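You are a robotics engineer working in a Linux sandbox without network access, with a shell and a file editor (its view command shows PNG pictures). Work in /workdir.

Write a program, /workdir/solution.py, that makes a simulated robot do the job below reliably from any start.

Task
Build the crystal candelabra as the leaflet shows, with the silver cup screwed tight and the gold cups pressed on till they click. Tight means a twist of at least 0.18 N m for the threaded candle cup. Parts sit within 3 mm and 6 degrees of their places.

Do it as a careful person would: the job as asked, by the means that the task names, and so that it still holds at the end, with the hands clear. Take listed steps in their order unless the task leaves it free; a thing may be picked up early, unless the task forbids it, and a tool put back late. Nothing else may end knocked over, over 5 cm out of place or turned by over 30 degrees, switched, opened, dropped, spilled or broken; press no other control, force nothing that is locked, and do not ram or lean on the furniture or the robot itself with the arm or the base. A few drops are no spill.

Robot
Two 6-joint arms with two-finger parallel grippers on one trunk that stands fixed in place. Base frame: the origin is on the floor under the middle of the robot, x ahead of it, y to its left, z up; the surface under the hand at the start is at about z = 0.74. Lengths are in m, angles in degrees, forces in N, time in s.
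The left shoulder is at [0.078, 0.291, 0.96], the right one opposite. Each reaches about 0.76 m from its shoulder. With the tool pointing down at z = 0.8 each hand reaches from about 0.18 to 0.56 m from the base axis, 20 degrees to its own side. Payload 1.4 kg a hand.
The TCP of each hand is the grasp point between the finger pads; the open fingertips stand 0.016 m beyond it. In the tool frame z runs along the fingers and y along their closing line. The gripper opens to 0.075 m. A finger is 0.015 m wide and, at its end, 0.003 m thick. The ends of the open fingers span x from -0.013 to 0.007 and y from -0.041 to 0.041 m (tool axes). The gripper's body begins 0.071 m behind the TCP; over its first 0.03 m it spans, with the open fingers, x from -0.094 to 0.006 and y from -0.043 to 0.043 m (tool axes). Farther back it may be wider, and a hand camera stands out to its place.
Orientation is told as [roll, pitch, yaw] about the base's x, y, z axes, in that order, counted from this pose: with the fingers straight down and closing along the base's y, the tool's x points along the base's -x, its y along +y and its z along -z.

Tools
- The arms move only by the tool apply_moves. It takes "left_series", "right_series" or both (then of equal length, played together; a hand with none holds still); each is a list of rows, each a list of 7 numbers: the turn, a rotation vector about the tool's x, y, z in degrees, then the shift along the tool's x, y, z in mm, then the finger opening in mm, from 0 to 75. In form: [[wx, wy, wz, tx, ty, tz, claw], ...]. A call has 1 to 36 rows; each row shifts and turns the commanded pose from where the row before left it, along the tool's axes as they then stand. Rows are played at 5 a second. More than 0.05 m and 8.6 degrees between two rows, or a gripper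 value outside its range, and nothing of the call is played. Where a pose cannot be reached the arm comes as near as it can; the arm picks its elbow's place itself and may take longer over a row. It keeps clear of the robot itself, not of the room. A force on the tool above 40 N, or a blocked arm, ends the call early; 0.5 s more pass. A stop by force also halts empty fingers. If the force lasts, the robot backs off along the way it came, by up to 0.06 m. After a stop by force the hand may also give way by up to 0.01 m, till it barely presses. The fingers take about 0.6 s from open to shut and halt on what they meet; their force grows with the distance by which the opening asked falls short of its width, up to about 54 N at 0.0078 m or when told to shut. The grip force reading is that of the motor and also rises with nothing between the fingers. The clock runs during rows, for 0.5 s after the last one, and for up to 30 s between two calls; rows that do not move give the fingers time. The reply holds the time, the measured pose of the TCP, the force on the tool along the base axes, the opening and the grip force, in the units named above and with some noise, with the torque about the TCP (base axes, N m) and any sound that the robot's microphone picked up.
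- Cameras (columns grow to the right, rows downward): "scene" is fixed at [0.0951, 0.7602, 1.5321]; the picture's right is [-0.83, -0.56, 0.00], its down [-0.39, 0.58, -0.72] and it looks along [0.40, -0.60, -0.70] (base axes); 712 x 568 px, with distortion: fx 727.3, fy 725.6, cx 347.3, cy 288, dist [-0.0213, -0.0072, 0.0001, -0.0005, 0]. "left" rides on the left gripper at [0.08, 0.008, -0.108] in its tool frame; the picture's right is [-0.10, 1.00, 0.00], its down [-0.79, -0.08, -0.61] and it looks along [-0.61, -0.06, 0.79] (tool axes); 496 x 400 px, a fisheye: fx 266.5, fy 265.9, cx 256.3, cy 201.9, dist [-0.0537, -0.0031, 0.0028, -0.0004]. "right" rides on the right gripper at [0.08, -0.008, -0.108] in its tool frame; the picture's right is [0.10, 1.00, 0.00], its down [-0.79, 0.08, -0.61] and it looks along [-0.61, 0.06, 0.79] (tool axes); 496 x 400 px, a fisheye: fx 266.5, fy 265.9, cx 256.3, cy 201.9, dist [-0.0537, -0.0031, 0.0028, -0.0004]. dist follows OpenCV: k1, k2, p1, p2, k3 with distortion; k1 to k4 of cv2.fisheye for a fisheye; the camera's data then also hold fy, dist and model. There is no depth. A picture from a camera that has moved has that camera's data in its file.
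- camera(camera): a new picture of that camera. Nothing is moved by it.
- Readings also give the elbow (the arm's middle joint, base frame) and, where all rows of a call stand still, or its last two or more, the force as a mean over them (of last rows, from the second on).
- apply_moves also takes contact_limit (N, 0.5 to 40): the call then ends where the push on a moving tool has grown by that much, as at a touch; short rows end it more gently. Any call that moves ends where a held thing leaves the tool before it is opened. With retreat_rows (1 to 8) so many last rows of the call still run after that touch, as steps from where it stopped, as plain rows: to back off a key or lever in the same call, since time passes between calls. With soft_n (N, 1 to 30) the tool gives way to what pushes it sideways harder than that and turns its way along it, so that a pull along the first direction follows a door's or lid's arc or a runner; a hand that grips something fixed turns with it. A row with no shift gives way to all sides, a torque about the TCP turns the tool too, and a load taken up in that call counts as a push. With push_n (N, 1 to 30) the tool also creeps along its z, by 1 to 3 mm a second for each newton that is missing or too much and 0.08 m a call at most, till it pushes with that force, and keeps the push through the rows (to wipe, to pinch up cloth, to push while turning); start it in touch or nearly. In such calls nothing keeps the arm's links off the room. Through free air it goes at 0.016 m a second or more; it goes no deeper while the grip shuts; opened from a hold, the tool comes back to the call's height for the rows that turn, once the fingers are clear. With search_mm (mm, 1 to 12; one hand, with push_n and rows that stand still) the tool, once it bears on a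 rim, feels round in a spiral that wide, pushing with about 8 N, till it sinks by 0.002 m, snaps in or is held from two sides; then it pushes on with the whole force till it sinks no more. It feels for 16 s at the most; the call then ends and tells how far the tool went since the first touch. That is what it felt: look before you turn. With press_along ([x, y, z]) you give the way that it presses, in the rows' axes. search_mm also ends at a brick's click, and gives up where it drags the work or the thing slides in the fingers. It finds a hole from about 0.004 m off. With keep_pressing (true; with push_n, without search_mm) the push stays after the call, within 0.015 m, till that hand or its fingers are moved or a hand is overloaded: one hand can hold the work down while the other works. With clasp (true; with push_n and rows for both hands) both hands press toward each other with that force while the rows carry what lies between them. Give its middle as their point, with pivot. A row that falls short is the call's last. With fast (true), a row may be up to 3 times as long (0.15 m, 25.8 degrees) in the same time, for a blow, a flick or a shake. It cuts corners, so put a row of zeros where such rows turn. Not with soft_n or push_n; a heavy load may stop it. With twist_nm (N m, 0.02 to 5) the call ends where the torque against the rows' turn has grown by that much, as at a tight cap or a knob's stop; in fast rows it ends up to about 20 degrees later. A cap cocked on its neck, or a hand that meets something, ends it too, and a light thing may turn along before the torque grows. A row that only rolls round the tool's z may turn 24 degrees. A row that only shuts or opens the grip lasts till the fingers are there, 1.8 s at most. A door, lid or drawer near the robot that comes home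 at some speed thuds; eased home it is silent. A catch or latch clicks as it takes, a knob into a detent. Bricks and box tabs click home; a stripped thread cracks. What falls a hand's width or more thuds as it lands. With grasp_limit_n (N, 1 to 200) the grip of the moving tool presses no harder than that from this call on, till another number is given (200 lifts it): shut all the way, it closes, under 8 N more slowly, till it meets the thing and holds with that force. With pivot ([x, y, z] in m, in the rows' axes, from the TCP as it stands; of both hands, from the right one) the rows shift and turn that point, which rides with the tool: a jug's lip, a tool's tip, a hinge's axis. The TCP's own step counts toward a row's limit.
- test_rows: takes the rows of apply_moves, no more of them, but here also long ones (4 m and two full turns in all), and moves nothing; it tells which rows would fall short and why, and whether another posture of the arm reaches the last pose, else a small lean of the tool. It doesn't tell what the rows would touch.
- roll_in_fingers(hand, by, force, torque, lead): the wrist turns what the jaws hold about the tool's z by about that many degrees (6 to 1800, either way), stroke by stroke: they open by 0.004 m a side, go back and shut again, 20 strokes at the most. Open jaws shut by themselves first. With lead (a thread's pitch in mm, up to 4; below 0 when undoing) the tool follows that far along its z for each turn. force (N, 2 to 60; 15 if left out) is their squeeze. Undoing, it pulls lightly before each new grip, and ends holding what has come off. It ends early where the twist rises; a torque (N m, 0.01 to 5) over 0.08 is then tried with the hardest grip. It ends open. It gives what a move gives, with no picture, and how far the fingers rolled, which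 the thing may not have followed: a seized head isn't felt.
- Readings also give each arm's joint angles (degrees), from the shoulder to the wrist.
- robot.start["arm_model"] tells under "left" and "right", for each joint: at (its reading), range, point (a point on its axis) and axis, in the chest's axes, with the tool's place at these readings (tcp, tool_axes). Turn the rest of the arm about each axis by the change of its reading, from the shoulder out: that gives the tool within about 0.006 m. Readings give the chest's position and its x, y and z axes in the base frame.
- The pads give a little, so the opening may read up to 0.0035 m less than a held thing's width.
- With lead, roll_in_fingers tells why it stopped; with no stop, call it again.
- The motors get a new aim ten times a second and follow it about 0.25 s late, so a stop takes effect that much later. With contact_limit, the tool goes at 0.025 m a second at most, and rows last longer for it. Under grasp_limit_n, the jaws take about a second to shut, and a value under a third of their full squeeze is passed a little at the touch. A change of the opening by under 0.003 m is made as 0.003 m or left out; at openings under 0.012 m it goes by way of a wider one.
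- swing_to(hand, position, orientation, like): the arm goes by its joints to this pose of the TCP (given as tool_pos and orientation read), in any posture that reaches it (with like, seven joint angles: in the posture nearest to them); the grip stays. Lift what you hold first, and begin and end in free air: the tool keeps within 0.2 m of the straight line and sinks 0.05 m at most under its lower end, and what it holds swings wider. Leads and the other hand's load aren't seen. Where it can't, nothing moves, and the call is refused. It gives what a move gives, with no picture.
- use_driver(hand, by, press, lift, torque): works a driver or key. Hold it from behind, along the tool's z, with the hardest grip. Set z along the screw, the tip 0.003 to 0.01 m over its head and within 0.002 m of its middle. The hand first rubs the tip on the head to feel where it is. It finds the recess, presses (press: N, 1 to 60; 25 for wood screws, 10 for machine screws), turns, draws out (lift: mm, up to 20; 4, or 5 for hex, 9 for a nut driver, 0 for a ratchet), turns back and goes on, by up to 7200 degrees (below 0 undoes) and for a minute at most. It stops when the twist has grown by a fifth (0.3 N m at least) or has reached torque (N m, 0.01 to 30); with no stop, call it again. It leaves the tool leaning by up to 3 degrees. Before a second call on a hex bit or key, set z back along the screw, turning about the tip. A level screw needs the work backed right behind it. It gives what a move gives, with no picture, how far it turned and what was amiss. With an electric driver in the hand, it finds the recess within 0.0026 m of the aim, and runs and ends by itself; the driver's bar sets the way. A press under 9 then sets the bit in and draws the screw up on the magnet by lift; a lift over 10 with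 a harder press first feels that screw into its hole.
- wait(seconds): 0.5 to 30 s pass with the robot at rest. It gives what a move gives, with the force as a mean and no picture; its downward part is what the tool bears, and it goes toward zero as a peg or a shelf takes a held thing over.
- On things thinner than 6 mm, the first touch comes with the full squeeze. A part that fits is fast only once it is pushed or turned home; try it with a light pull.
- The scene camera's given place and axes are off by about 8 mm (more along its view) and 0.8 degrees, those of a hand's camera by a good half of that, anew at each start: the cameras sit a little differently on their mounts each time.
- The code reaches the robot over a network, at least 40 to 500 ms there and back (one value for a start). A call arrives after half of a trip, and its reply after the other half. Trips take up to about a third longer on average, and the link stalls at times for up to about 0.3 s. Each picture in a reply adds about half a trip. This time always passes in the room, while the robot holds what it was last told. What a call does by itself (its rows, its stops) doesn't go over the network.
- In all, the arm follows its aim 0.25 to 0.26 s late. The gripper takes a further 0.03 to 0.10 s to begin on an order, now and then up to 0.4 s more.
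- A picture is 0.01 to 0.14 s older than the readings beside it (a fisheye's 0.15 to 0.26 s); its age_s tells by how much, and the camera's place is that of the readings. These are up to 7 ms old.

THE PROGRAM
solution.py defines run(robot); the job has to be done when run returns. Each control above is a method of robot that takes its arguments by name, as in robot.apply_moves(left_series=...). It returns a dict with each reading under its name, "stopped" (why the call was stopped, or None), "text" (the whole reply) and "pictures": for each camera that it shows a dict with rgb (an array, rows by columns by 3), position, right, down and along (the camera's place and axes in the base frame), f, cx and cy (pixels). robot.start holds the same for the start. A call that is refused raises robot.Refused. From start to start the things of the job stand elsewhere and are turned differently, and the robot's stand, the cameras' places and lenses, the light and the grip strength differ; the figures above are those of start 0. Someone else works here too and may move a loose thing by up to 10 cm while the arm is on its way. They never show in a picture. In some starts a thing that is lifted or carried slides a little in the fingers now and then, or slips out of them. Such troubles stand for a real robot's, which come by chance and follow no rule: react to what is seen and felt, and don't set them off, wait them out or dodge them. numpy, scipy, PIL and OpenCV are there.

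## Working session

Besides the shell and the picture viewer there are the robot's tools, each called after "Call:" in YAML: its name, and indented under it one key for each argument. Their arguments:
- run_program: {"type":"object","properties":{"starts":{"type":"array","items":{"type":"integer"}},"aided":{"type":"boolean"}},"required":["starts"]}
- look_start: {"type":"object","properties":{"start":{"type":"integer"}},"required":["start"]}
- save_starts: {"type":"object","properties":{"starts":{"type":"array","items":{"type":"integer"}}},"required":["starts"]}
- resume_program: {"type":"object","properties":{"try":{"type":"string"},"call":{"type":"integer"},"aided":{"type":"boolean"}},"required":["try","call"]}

Start 0 reads:
t: 0.0
left_tool_pos: [0.297, 0.1514, 1.0262]
left_orientation: [-0.3, 0.2, -0.3]
left_contact_force: [-1.4, -0.9, 0.3]
left_ft_torque: [0.0, -0.01, 0.03]
left_finger_gap: 0.0751
left_grasp_force: 0.0
left_joint angles: [27.7, 11.0, 0.0, 82.0, 87.0, 89.7, 27.5]
left_elbow: [0.122, 0.2669, 1.2191]
right_tool_pos: [0.3133, -0.117, 0.9621]
right_orientation: [0.5, -0.2, 0.1]
right_contact_force: [0.0, -1.0, 0.1]
right_ft_torque: [-0.02, 0.04, 0.01]
right_finger_gap: 0.0751
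right_grasp_force: 0.0
right_joint angles: [31.5, 16.6, 0.0, 89.5, 73.4, 89.7, 31.3]
right_elbow: [0.1409, -0.25, 1.2131]
chest position: [0.0001, 0.0001, 0.96]
chest axes: [[1.0, -0.0002, 0.0], [0.0002, 1.0, 0.0], [0.0, 0.0, 1.0]]
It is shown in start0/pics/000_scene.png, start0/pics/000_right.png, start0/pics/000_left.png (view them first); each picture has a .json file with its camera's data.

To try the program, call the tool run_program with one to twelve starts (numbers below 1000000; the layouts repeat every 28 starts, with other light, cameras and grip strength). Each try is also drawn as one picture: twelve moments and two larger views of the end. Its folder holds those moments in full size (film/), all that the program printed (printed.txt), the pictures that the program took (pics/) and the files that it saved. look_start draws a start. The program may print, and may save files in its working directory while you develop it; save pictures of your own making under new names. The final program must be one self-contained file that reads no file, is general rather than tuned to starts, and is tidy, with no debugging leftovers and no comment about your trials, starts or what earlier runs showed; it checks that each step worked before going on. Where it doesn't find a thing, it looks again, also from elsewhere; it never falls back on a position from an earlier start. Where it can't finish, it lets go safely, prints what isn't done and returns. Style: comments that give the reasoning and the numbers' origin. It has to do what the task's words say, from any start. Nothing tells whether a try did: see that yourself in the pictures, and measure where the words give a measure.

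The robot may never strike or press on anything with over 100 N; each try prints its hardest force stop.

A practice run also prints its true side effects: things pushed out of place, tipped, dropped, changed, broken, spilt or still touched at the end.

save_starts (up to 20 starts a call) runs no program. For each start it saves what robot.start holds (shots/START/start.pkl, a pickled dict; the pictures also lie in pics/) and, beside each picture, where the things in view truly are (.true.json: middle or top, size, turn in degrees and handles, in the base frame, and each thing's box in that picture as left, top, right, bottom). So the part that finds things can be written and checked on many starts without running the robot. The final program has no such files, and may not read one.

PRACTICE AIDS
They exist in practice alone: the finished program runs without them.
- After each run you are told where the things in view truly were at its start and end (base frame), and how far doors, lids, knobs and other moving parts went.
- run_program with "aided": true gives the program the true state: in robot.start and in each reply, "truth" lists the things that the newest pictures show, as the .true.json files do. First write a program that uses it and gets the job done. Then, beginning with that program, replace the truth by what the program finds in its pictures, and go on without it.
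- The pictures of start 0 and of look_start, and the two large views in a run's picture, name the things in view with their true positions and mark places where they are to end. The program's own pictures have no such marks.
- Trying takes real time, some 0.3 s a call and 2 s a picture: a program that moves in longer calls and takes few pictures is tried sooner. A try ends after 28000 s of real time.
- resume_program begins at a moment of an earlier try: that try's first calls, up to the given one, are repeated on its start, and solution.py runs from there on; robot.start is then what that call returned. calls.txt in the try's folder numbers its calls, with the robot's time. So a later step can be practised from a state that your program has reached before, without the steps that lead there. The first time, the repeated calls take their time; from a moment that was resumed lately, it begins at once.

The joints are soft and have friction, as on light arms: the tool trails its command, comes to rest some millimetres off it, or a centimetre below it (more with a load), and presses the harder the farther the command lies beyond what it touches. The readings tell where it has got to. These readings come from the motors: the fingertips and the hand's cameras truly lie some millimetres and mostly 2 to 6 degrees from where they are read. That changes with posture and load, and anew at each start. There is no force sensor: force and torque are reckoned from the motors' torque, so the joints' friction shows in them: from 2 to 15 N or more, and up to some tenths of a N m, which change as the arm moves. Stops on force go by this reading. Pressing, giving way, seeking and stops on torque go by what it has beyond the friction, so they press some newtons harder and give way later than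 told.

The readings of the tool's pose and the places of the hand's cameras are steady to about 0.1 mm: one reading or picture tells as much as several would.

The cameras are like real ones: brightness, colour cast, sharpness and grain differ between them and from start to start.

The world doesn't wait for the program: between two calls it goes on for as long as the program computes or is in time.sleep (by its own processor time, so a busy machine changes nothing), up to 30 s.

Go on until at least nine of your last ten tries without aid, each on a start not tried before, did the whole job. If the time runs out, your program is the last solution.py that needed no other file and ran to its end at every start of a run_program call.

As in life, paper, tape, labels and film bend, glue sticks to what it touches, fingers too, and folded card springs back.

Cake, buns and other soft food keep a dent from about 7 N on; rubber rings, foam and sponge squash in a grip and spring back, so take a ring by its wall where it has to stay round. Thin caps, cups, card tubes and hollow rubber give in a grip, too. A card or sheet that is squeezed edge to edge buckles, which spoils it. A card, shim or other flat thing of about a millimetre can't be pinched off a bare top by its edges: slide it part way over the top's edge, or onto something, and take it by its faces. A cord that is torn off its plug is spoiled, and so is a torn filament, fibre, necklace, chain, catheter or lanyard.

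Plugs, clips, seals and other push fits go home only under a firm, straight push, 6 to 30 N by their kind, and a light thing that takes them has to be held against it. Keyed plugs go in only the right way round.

```bash
cd /workdir; ls -laR . | head -60; nproc; free -g; python3 -V; pip list 2>/dev/null | head -50
```

```text
.:
total 16
drwxr-xr-x  4 agent agent 4096 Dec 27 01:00 .
drwxr-xr-x 22 root  root  4096 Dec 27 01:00 ..
drwxr-xr-x  2 agent agent 4096 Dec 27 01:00 pics
drwxr-xr-x  3 agent agent 4096 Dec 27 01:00 start0

./pics:
total 8
drwxr-xr-x 2 agent agent 4096 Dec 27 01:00 .
drwxr-xr-x 4 agent agent 4096 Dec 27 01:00 ..

./start0:
total 12
drwxr-xr-x 3 agent agent 4096 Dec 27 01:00 .
drwxr-xr-x 4 agent agent 4096 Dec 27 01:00 ..
drwxr-xr-x 2 agent agent 4096 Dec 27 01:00 pics

./start0/pics:
total 1124
drwxr-xr-x 2 agent agent   4096 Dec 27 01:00 .
drwxr-xr-x 3 agent agent   4096 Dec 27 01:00 ..
-rw-r--r-- 1 agent agent    275 Jan  1  1970 000_left.json
-rw-r--r-- 1 agent agent 304699 Jan  1  1970 000_left.png
-rw-r--r-- 1 agent agent    273 Jan  1  1970 000_right.json
-rw-r--r-- 1 agent agent 290766 Jan  1  1970 000_right.png
-rw-r--r-- 1 agent agent    278 Jan  1  1970 000_scene.json
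-rw-r--r-- 1 agent agent 531867 Jan  1  1970 000_scene.png
2
               total        used        free      shared  buff/cache   available
Mem:               3           0           3           0           0           3
Swap:              0           0           0
Python 3.13.15
```

View /workdir/start0/pics/000_scene.png

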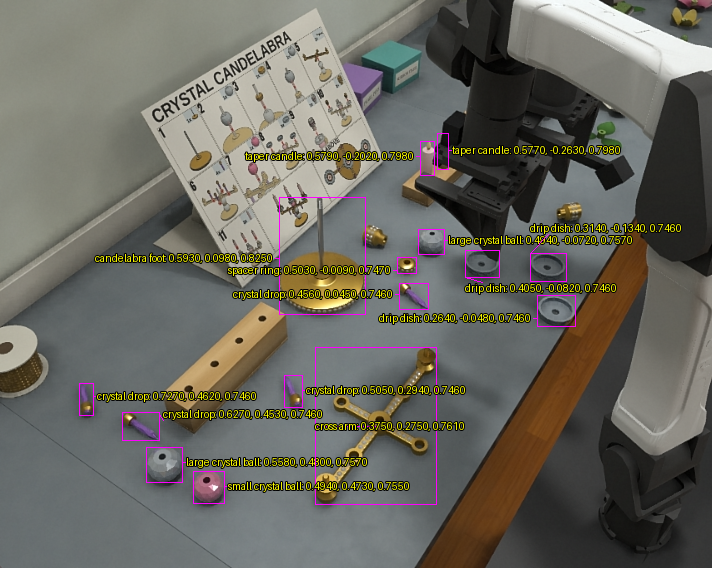

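View /workdir/start0/pics/000_right.png

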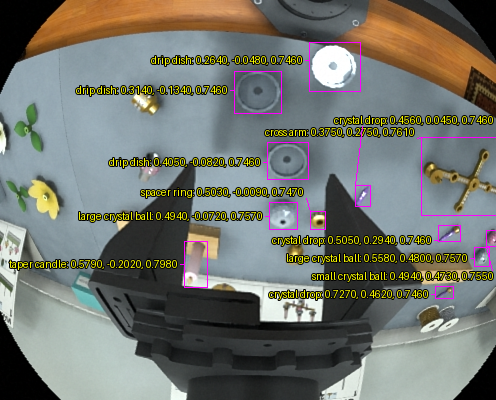

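View /workdir/start0/pics/000_left.png

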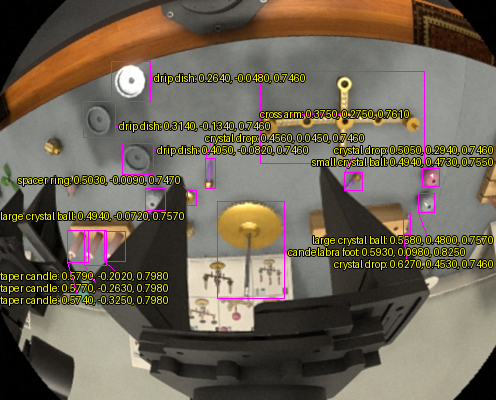

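Call:
save_starts:
  starts: [0,1,2,3,4,5,6,7,8,9,10,11,12,13]

```text
shots/0: start.pkl, pics/000_scene.true.json, pics/000_right.true.json, pics/000_left.true.json
shots/1: start.pkl, pics/000_scene.true.json, pics/000_right.true.json, pics/000_left.true.json
shots/2: start.pkl, pics/000_scene.true.json, pics/000_right.true.json, pics/000_left.true.json
shots/3: start.pkl, pics/000_scene.true.json, pics/000_right.true.json, pics/000_left.true.json
shots/4: start.pkl, pics/000_scene.true.json, pics/000_right.true.json, pics/000_left.true.json
shots/5: start.pkl, pics/000_scene.true.json, pics/000_right.true.json, pics/000_left.true.json
shots/6: start.pkl, pics/000_scene.true.json, pics/000_right.true.json, pics/000_left.true.json
shots/7: start.pkl, pics/000_scene.true.json, pics/000_right.true.json, pics/000_left.true.json
shots/8: start.pkl, pics/000_scene.true.json, pics/000_right.true.json, pics/000_left.true.json
shots/9: start.pkl, pics/000_scene.true.json, pics/000_right.true.json, pics/000_left.true.json
shots/10: start.pkl, pics/000_scene.true.json, pics/000_right.true.json, pics/000_left.true.json
shots/11: start.pkl, pics/000_scene.true.json, pics/000_right.true.json, pics/000_left.true.json
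shots/12: start.pkl, pics/000_scene.true.json, pics/000_right.true.json, pics/000_left.true.json
shots/13: start.pkl, pics/000_scene.true.json, pics/000_right.true.json, pics/000_left.true.json
```

```bash
cd /workdir; cat start0/pics/*.json; python3 -c "
import numpy, scipy, cv2, PIL
print(numpy.__version__, scipy.__version__, cv2.__version__, PIL.__version__)"; python3 -m pip list 2>/dev/null; which gcc g++ cc
```

```text
{"position": [0.2172, 0.16, 1.1343], "right": [0.1023, 0.9948, -0.0044], "down": [0.7891, -0.0785, 0.6091], "along": [0.6057, -0.0657, -0.793], "f": 266.5, "cx": 256.3, "cy": 201.9, "fy": 265.9, "dist": [-0.0537, -0.0031, 0.0028, -0.0004], "model": "fisheye", "age_s": 0.216}{"position": [0.2324, -0.1255, 1.0696], "right": [-0.1, 0.9949, 0.0087], "down": [0.7851, 0.0734, 0.615], "along": [0.6112, 0.0684, -0.7885], "f": 266.5, "cx": 256.3, "cy": 201.9, "fy": 265.9, "dist": [-0.0537, -0.0031, 0.0028, -0.0004], "model": "fisheye", "age_s": 0.201}{"position": [0.0951, 0.7602, 1.5321], "right": [-0.8313, -0.5558, 0.0], "down": [-0.3873, 0.5794, -0.7172], "along": [0.3986, -0.5962, -0.6969], "f": 727.3, "cx": 347.3, "cy": 288.0, "fy": 725.6, "dist": [-0.0213, -0.0072, 0.0001, -0.0005, 0], "model": "radial", "age_s": 0.08}2.3.5 1.16.1 4.12.0 12.3.0which: no gcc in (/usr/local/sbin:/usr/local/bin:/usr/sbin:/usr/bin:/sbin:/bin)
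which: no g++ in (/usr/local/sbin:/usr/local/bin:/usr/sbin:/usr/bin:/sbin:/bin)
which: no cc in (/usr/local/sbin:/usr/local/bin:/usr/sbin:/usr/bin:/sbin:/bin)
```

Call:
save_starts:
  starts: [14,15,16,17,18,19,20,21,22,23,24,25,26,27]

```text
shots/14: start.pkl, pics/000_scene.true.json, pics/000_right.true.json, pics/000_left.true.json
shots/15: start.pkl, pics/000_scene.true.json, pics/000_right.true.json, pics/000_left.true.json
shots/16: start.pkl, pics/000_scene.true.json, pics/000_right.true.json, pics/000_left.true.json
shots/17: start.pkl, pics/000_scene.true.json, pics/000_right.true.json, pics/000_left.true.json
shots/18: start.pkl, pics/000_scene.true.json, pics/000_right.true.json, pics/000_left.true.json
shots/19: start.pkl, pics/000_scene.true.json, pics/000_right.true.json, pics/000_left.true.json
shots/20: start.pkl, pics/000_scene.true.json, pics/000_right.true.json, pics/000_left.true.json
shots/21: start.pkl, pics/000_scene.true.json, pics/000_right.true.json, pics/000_left.true.json
shots/22: start.pkl, pics/000_scene.true.json, pics/000_right.true.json, pics/000_left.true.json
shots/23: start.pkl, pics/000_scene.true.json, pics/000_right.true.json, pics/000_left.true.json
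shots/24: start.pkl, pics/000_scene.true.json, pics/000_right.true.json, pics/000_left.true.json
shots/25: start.pkl, pics/000_scene.true.json, pics/000_right.true.json, pics/000_left.true.json
shots/26: start.pkl, pics/000_scene.true.json, pics/000_right.true.json, pics/000_left.true.json
shots/27: start.pkl, pics/000_scene.true.json, pics/000_right.true.json, pics/000_left.true.json
```

```bash
cd /workdir; ls -R shots/0; for f in shots/0/pics/*.true.json; do echo $f; cat $f; echo; done; python3 -c "
import pickle
d=pickle.load(open('shots/0/start.pkl','rb'))
for k,v in d.items():
    if k=='pictures':
        for c,p in v.items(): print(c,{a:(b.shape if hasattr(b,'shape') else b) for a,b in p.items()})
    else: print(k,':',v)
"
```

```text
shots/0:
pics
start.pkl

shots/0/pics:
000_left.json
000_left.png
000_left.true.json
000_right.json
000_right.png
000_right.true.json
000_scene.json
000_scene.png
000_scene.true.json
shots/0/pics/000_left.true.json
{"time_s": 0.0, "things": [{"name": "candelabra foot", "centre": [0.593, 0.098, 0.825], "size": [0.132, 0.132, 0.17], "yaw": 177.0, "tilt": 0, "foot_top_z": [0.74, 0.91], "box": [217, 201, 284, 298]}, {"name": "large crystal ball", "centre": [0.558, 0.48, 0.757], "size": [0.042, 0.04, 0.034], "yaw": 179.0, "tilt": 0, "foot_top_z": [0.74, 0.774], "box": [418, 193, 434, 212]}, {"name": "spacer ring", "centre": [0.503, -0.009, 0.747], "size": [0.028, 0.027, 0.014], "yaw": 154.0, "tilt": 0, "foot_top_z": [0.74, 0.754], "box": [187, 190, 196, 205]}, {"name": "large crystal ball", "centre": [0.494, -0.072, 0.757], "size": [0.042, 0.04, 0.034], "yaw": -54.0, "tilt": 0, "foot_top_z": [0.74, 0.774], "box": [145, 188, 165, 210]}, {"name": "cross arm", "centre": [0.375, 0.275, 0.761], "size": [0.266, 0.141, 0.042], "yaw": -90.0,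 "tilt": 0, "foot_top_z": [0.74, 0.782], "box": [260, 71, 424, 163]}, {"name": "small crystal ball", "centre": [0.494, 0.473, 0.755], "size": [0.036, 0.034, 0.03], "yaw": 12.0, "tilt": 0, "foot_top_z": [0.74, 0.77], "box": [422, 168, 439, 186]}, {"name": "drip dish", "centre": [0.405, -0.082, 0.746], "size": [0.054, 0.054, 0.012], "yaw": 130.0, "tilt": 0, "foot_top_z": [0.74, 0.752], "box": [122, 143, 153, 174]}, {"name": "drip dish", "centre": [0.264, -0.048, 0.746], "size": [0.054, 0.054, 0.012], "yaw": -59.0, "tilt": 0, "foot_top_z": [0.74, 0.752], "box": [111, 61, 150, 101]}, {"name": "drip dish", "centre": [0.314, -0.134, 0.746], "size": [0.054, 0.054, 0.012], "yaw": -173.0, "tilt": 0, "foot_top_z": [0.74, 0.752], "box": [83, 101, 115, 137]}, {"name": "taper candle", "centre": [0.579, -0.202, 0.798], "size": [0.021, 0.021, 0.106], "yaw": -92.0, "tilt": 0, "foot_top_z": [0.745, 0.851], "box": [104, 231, 125, 261]}, {"name": "taper candle", "centre": [0.577, -0.263, 0.798], "size": [0.021, 0.021, 0.106], "yaw": -92.0, "tilt": 0, "foot_top_z": [0.745, 0.851], "box": [84, 230, 106, 265]}, {"name": "taper candle", "centre": [0.574, -0.325, 0.798], "size": [0.021, 0.021, 0.106], "yaw": -92.0, "tilt": 0, "foot_top_z": [0.745, 0.851], "box": [67, 230, 88, 262]}, {"name": "crystal drop", "centre": [0.505, 0.294, 0.746], "size": [0.016, 0.016, 0.059], "yaw": -125.0, "tilt": 84, "foot_top_z": [0.735, 0.757], "box": [344, 172, 362, 190]}, {"name": "crystal drop", "centre": [0.456, 0.045, 0.746], "size": [0.016, 0.016, 0.059], "yaw": 74.0, "tilt": 84, "foot_top_z": [0.735, 0.757], "box": [205, 158, 215, 188]}, {"name": "crystal drop", "centre": [0.727, 0.462, 0.746], "size": [0.016, 0.016, 0.059], "yaw": -122.0, "tilt": 84, "foot_top_z": [0.735, 0.757]}, {"name": "crystal drop",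 "centre": [0.627, 0.453, 0.746], "size": [0.016, 0.016, 0.059], "yaw": 91.0, "tilt": 84, "foot_top_z": [0.735, 0.757], "box": [403, 213, 410, 234]}]}
shots/0/pics/000_right.true.json
{"time_s": 0.0, "things": [{"name": "candelabra foot", "centre": [0.593, 0.098, 0.825], "size": [0.132, 0.132, 0.17], "yaw": 177.0, "tilt": 0, "foot_top_z": [0.74, 0.91]}, {"name": "large crystal ball", "centre": [0.558, 0.48, 0.757], "size": [0.042, 0.04, 0.034], "yaw": 179.0, "tilt": 0, "foot_top_z": [0.74, 0.774], "box": [474, 247, 489, 266]}, {"name": "spacer ring", "centre": [0.503, -0.009, 0.747], "size": [0.028, 0.027, 0.014], "yaw": 154.0, "tilt": 0, "foot_top_z": [0.74, 0.754], "box": [310, 211, 325, 229]}, {"name": "large crystal ball", "centre": [0.494, -0.072, 0.757], "size": [0.042, 0.04, 0.034], "yaw": -54.0, "tilt": 0, "foot_top_z": [0.74, 0.774], "box": [269, 202, 297, 229]}, {"name": "cross arm", "centre": [0.375, 0.275, 0.761], "size": [0.266, 0.141, 0.042], "yaw": -90.0, "tilt": 0, "foot_top_z": [0.74, 0.782], "box": [421, 137, 509, 215]}, {"name": "small crystal ball", "centre": [0.494, 0.473, 0.755], "size": [0.036, 0.034, 0.03], "yaw": 12.0, "tilt": 0, "foot_top_z": [0.74, 0.77], "box": [486, 230, 499, 246]}, {"name": "drip dish", "centre": [0.405, -0.082, 0.746], "size": [0.054, 0.054, 0.012], "yaw": 130.0, "tilt": 0, "foot_top_z": [0.74, 0.752], "box": [267, 142, 308, 179]}, {"name": "drip dish", "centre": [0.264, -0.048, 0.746], "size": [0.054, 0.054, 0.012], "yaw": -59.0, "tilt": 0, "foot_top_z": [0.74, 0.752], "box": [309, 42, 360, 91]}, {"name": "drip dish", "centre": [0.314, -0.134, 0.746], "size": [0.054, 0.054, 0.012], "yaw": -173.0, "tilt": 0, "foot_top_z": [0.74, 0.752], "box": [234, 71, 281, 113]}, {"name": "taper candle", "centre": [0.579, -0.202, 0.798],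 "size": [0.021, 0.021, 0.106], "yaw": -92.0, "tilt": 0, "foot_top_z": [0.745, 0.851], "box": [184, 241, 207, 287]}, {"name": "taper candle", "centre": [0.577, -0.263, 0.798], "size": [0.021, 0.021, 0.106], "yaw": -92.0, "tilt": 0, "foot_top_z": [0.745, 0.851]}, {"name": "taper candle", "centre": [0.574, -0.325, 0.798], "size": [0.021, 0.021, 0.106], "yaw": -92.0, "tilt": 0, "foot_top_z": [0.745, 0.851]}, {"name": "crystal drop", "centre": [0.505, 0.294, 0.746], "size": [0.016, 0.016, 0.059], "yaw": -125.0, "tilt": 84, "foot_top_z": [0.735, 0.757], "box": [438, 225, 460, 241]}, {"name": "crystal drop", "centre": [0.456, 0.045, 0.746], "size": [0.016, 0.016, 0.059], "yaw": 74.0, "tilt": 84, "foot_top_z": [0.735, 0.757], "box": [355, 185, 370, 206]}, {"name": "crystal drop", "centre": [0.727, 0.462, 0.746], "size": [0.016, 0.016, 0.059], "yaw": -122.0, "tilt": 84, "foot_top_z": [0.735, 0.757], "box": [435, 286, 453, 298]}, {"name": "crystal drop", "centre": [0.627, 0.453, 0.746], "size": [0.016, 0.016, 0.059], "yaw": 91.0, "tilt": 84, "foot_top_z": [0.735, 0.757]}]}
shots/0/pics/000_scene.true.json
{"time_s": 0.0, "things": [{"name": "candelabra foot", "centre": [0.593, 0.098, 0.825], "size": [0.132, 0.132, 0.17], "yaw": 177.0, "tilt": 0, "foot_top_z": [0.74, 0.91], "box": [279, 197, 365, 314]}, {"name": "large crystal ball", "centre": [0.558, 0.48, 0.757], "size": [0.042, 0.04, 0.034], "yaw": 179.0, "tilt": 0, "foot_top_z": [0.74, 0.774], "box": [146, 447, 182, 482]}, {"name": "spacer ring", "centre": [0.503, -0.009, 0.747], "size": [0.028, 0.027, 0.014], "yaw": 154.0, "tilt": 0, "foot_top_z": [0.74, 0.754], "box": [397, 257, 416, 273]}, {"name": "large crystal ball", "centre": [0.494, -0.072, 0.757], "size": [0.042, 0.04, 0.034], "yaw": -54.0, "tilt": 0, "foot_top_z": [0.74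, 0.774], "box": [418, 229, 444, 254]}, {"name": "cross arm", "centre": [0.375, 0.275, 0.761], "size": [0.266, 0.141, 0.042], "yaw": -90.0, "tilt": 0, "foot_top_z": [0.74, 0.782], "box": [315, 347, 436, 504]}, {"name": "small crystal ball", "centre": [0.494, 0.473, 0.755], "size": [0.036, 0.034, 0.03], "yaw": 12.0, "tilt": 0, "foot_top_z": [0.74, 0.77], "box": [193, 471, 224, 503]}, {"name": "drip dish", "centre": [0.405, -0.082, 0.746], "size": [0.054, 0.054, 0.012], "yaw": 130.0, "tilt": 0, "foot_top_z": [0.74, 0.752], "box": [465, 250, 499, 277]}, {"name": "drip dish", "centre": [0.264, -0.048, 0.746], "size": [0.054, 0.054, 0.012], "yaw": -59.0, "tilt": 0, "foot_top_z": [0.74, 0.752], "box": [537, 295, 575, 326]}, {"name": "drip dish", "centre": [0.314, -0.134, 0.746], "size": [0.054, 0.054, 0.012], "yaw": -173.0, "tilt": 0, "foot_top_z": [0.74, 0.752], "box": [530, 253, 566, 281]}, {"name": "taper candle", "centre": [0.579, -0.202, 0.798], "size": [0.021, 0.021, 0.106], "yaw": -92.0, "tilt": 0, "foot_top_z": [0.745, 0.851], "box": [420, 141, 434, 175]}, {"name": "taper candle", "centre": [0.577, -0.263, 0.798], "size": [0.021, 0.021, 0.106], "yaw": -92.0, "tilt": 0, "foot_top_z": [0.745, 0.851], "box": [437, 133, 448, 169]}, {"name": "taper candle", "centre": [0.574, -0.325, 0.798], "size": [0.021, 0.021, 0.106], "yaw": -92.0, "tilt": 0, "foot_top_z": [0.745, 0.851]}, {"name": "crystal drop", "centre": [0.505, 0.294, 0.746], "size": [0.016, 0.016, 0.059], "yaw": -125.0, "tilt": 84, "foot_top_z": [0.735, 0.757], "box": [284, 375, 302, 407]}, {"name": "crystal drop", "centre": [0.456, 0.045, 0.746], "size": [0.016, 0.016, 0.059], "yaw": 74.0, "tilt": 84, "foot_top_z": [0.735, 0.757], "box": [399, 283, 428, 309]}, {"name": "crystal drop", "centre": [0.727, 0.462, 0.746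], "size": [0.016, 0.016, 0.059], "yaw": -122.0, "tilt": 84, "foot_top_z": [0.735, 0.757], "box": [79, 383, 93, 415]}, {"name": "crystal drop", "centre": [0.627, 0.453, 0.746], "size": [0.016, 0.016, 0.059], "yaw": 91.0, "tilt": 84, "foot_top_z": [0.735, 0.757], "box": [122, 412, 159, 440]}]}
stopped : None
text : t: 0.0
left_tool_pos: [0.297, 0.1514, 1.0262]
left_orientation: [-0.3, 0.2, -0.3]
left_contact_force: [-1.4, -0.9, 0.3]
left_ft_torque: [0.0, -0.01, 0.03]
left_finger_gap: 0.0751
left_grasp_force: 0.0
left_joint angles: [27.7, 11.0, 0.0, 82.0, 87.0, 89.7, 27.5]
left_elbow: [0.122, 0.2669, 1.2191]
right_tool_pos: [0.3133, -0.117, 0.9621]
right_orientation: [0.5, -0.2, 0.1]
right_contact_force: [0.0, -1.0, 0.1]
right_ft_torque: [-0.02, 0.04, 0.01]
right_finger_gap: 0.0751
right_grasp_force: 0.0
right_joint angles: [31.5, 16.6, 0.0, 89.5, 73.4, 89.7, 31.3]
right_elbow: [0.1409, -0.25, 1.2131]
chest position: [0.0001, 0.0001, 0.96]
chest axes: [[1.0, -0.0002, 0.0], [0.0002, 1.0, 0.0], [0.0, 0.0, 1.0]]
t : 0.0
left_tool_pos : [0.297, 0.1514, 1.0262]
left_orientation : [-0.3, 0.2, -0.3]
left_contact_force : [-1.4, -0.9, 0.3]
left_ft_torque : [0.0, -0.01, 0.03]
left_finger_gap : 0.0751
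left_grasp_force : 0.0
left_joint angles : [27.7, 11.0, 0.0, 82.0, 87.0, 89.7, 27.5]
left_elbow : [0.122, 0.2669, 1.2191]
right_tool_pos : [0.3133, -0.117, 0.9621]
right_orientation : [0.5, -0.2, 0.1]
right_contact_force : [0.0, -1.0, 0.1]
right_ft_torque : [-0.02, 0.04, 0.01]
right_finger_gap : 0.0751
right_grasp_force : 0.0
right_joint angles : [31.5, 16.6, 0.0, 89.5, 73.4, 89.7, 31.3]
right_elbow : [0.1409, -0.25, 1.2131]
chest position : [0.0001, 0.0001, 0.96]
chest axes : [[1.0, -0.0002, 0.0], [0.0002, 1.0, 0.0], [0.0, 0.0, 1.0]]
scene {'position': (3,), 'right': (3,), 'down': (3,), 'along': (3,), 'f': 727.3, 'cx': 347.3, 'cy': 288.0, 'fy': 725.6, 'dist': (5,), 'model': 'radial', 'age_s': 0.08, 'rgb': (568, 712, 3)}
right {'position': (3,), 'right': (3,), 'down': (3,), 'along': (3,), 'f': 266.5, 'cx': 256.3, 'cy': 201.9, 'fy': 265.9, 'dist': (4,), 'model': 'fisheye', 'age_s': 0.201, 'rgb': (400, 496, 3)}
left {'position': (3,), 'right': (3,), 'down': (3,), 'along': (3,), 'f': 266.5, 'cx': 256.3, 'cy': 201.9, 'fy': 265.9, 'dist': (4,), 'model': 'fisheye', 'age_s': 0.216, 'rgb': (400, 496, 3)}
arm_model : {'left': {'at': [27.74, 10.99, 0.0, 82.0, 87.03, 89.68, 27.49], 'range': [[-148.0, 173.0], [-88.0, 118.0], [0.0, 0.0], [2.0, 175.0], [-88.0, 88.0], [2.0, 178.0], [-118.0, 118.0]], 'point': [[0.06, 0.3, -0.0409], [0.0777, 0.2907, 0.0], [0.0777, 0.2907, 0.0], [0.1222, 0.2672, 0.2592], [0.3415, 0.1519, 0.3063], [0.3765, 0.1336, 0.2323], [0.3414, 0.1518, 0.197]], 'axis': [[0.0, 0.0, -1.0], [0.4655, 0.8851, 0.0], [0.0, 0.0, 0.0], [0.4655, 0.8851, 0.0], [0.4655, 0.8851, 0.0], [0.8851, -0.4655, -0.0003], [0.0028, 0.0048, 1.0]], 'slides': [False, False, False, False, False, False, False], 'tcp': [0.297, 0.1513, 0.0662], 'tool_axes': [[-1.0, 0.0044, 0.0028], [0.0044, 1.0, -0.0048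], [-0.0028, -0.0048, -1.0]]}, 'right': {'at': [31.5, 16.61, 0.0, 89.54, 73.44, 89.71, 31.34], 'range': [[-148.0, 173.0], [-88.0, 118.0], [0.0, 0.0], [2.0, 175.0], [-88.0, 88.0], [2.0, 178.0], [-118.0, 118.0]], 'point': [[0.06, -0.3, -0.0409], [0.077, -0.2895, 0.0], [0.077, -0.2895, 0.0], [0.1414, -0.2501, 0.253], [0.3563, -0.1184, 0.2424], [0.3904, -0.0975, 0.1687], [0.3569, -0.1179, 0.1332]], 'axis': [[0.0, 0.0, 1.0], [-0.5225, 0.8526, 0.0], [0.0, 0.0, 0.0], [-0.5225, 0.8526, 0.0], [-0.5225, 0.8526, 0.0], [-0.8526, -0.5225, -0.0071], [0.0034, 0.008, -1.0]], 'slides': [False, False, False, False, False, False, False], 'tcp': [0.3133, -0.1169, 0.002], 'tool_axes': [[-1.0, -0.0028, -0.0034], [-0.0028, 1.0, 0.008], [0.0034, 0.008, -1.0]]}}
```

```bash
cd /workdir; mkdir -p tmp; python3 -c "
import cv2,numpy as np
im=cv2.imread('shots/0/pics/000_scene.png')
c=im[0:300,130:400]
cv2.imwrite('tmp/a.png',cv2.resize(c,None,fx=4,fy=4,interpolation=cv2.INTER_LANCZOS4))
ims=[cv2.imread(f'shots/{i}/pics/000_scene.png') for i in range(28)]
for k in range(0,28,4):
    g=np.vstack([np.hstack(ims[k:k+2]),np.hstack(ims[k+2:k+4])])
    cv2.imwrite(f'tmp/g{k}.png',g)
"
```

```text
(no output)
```

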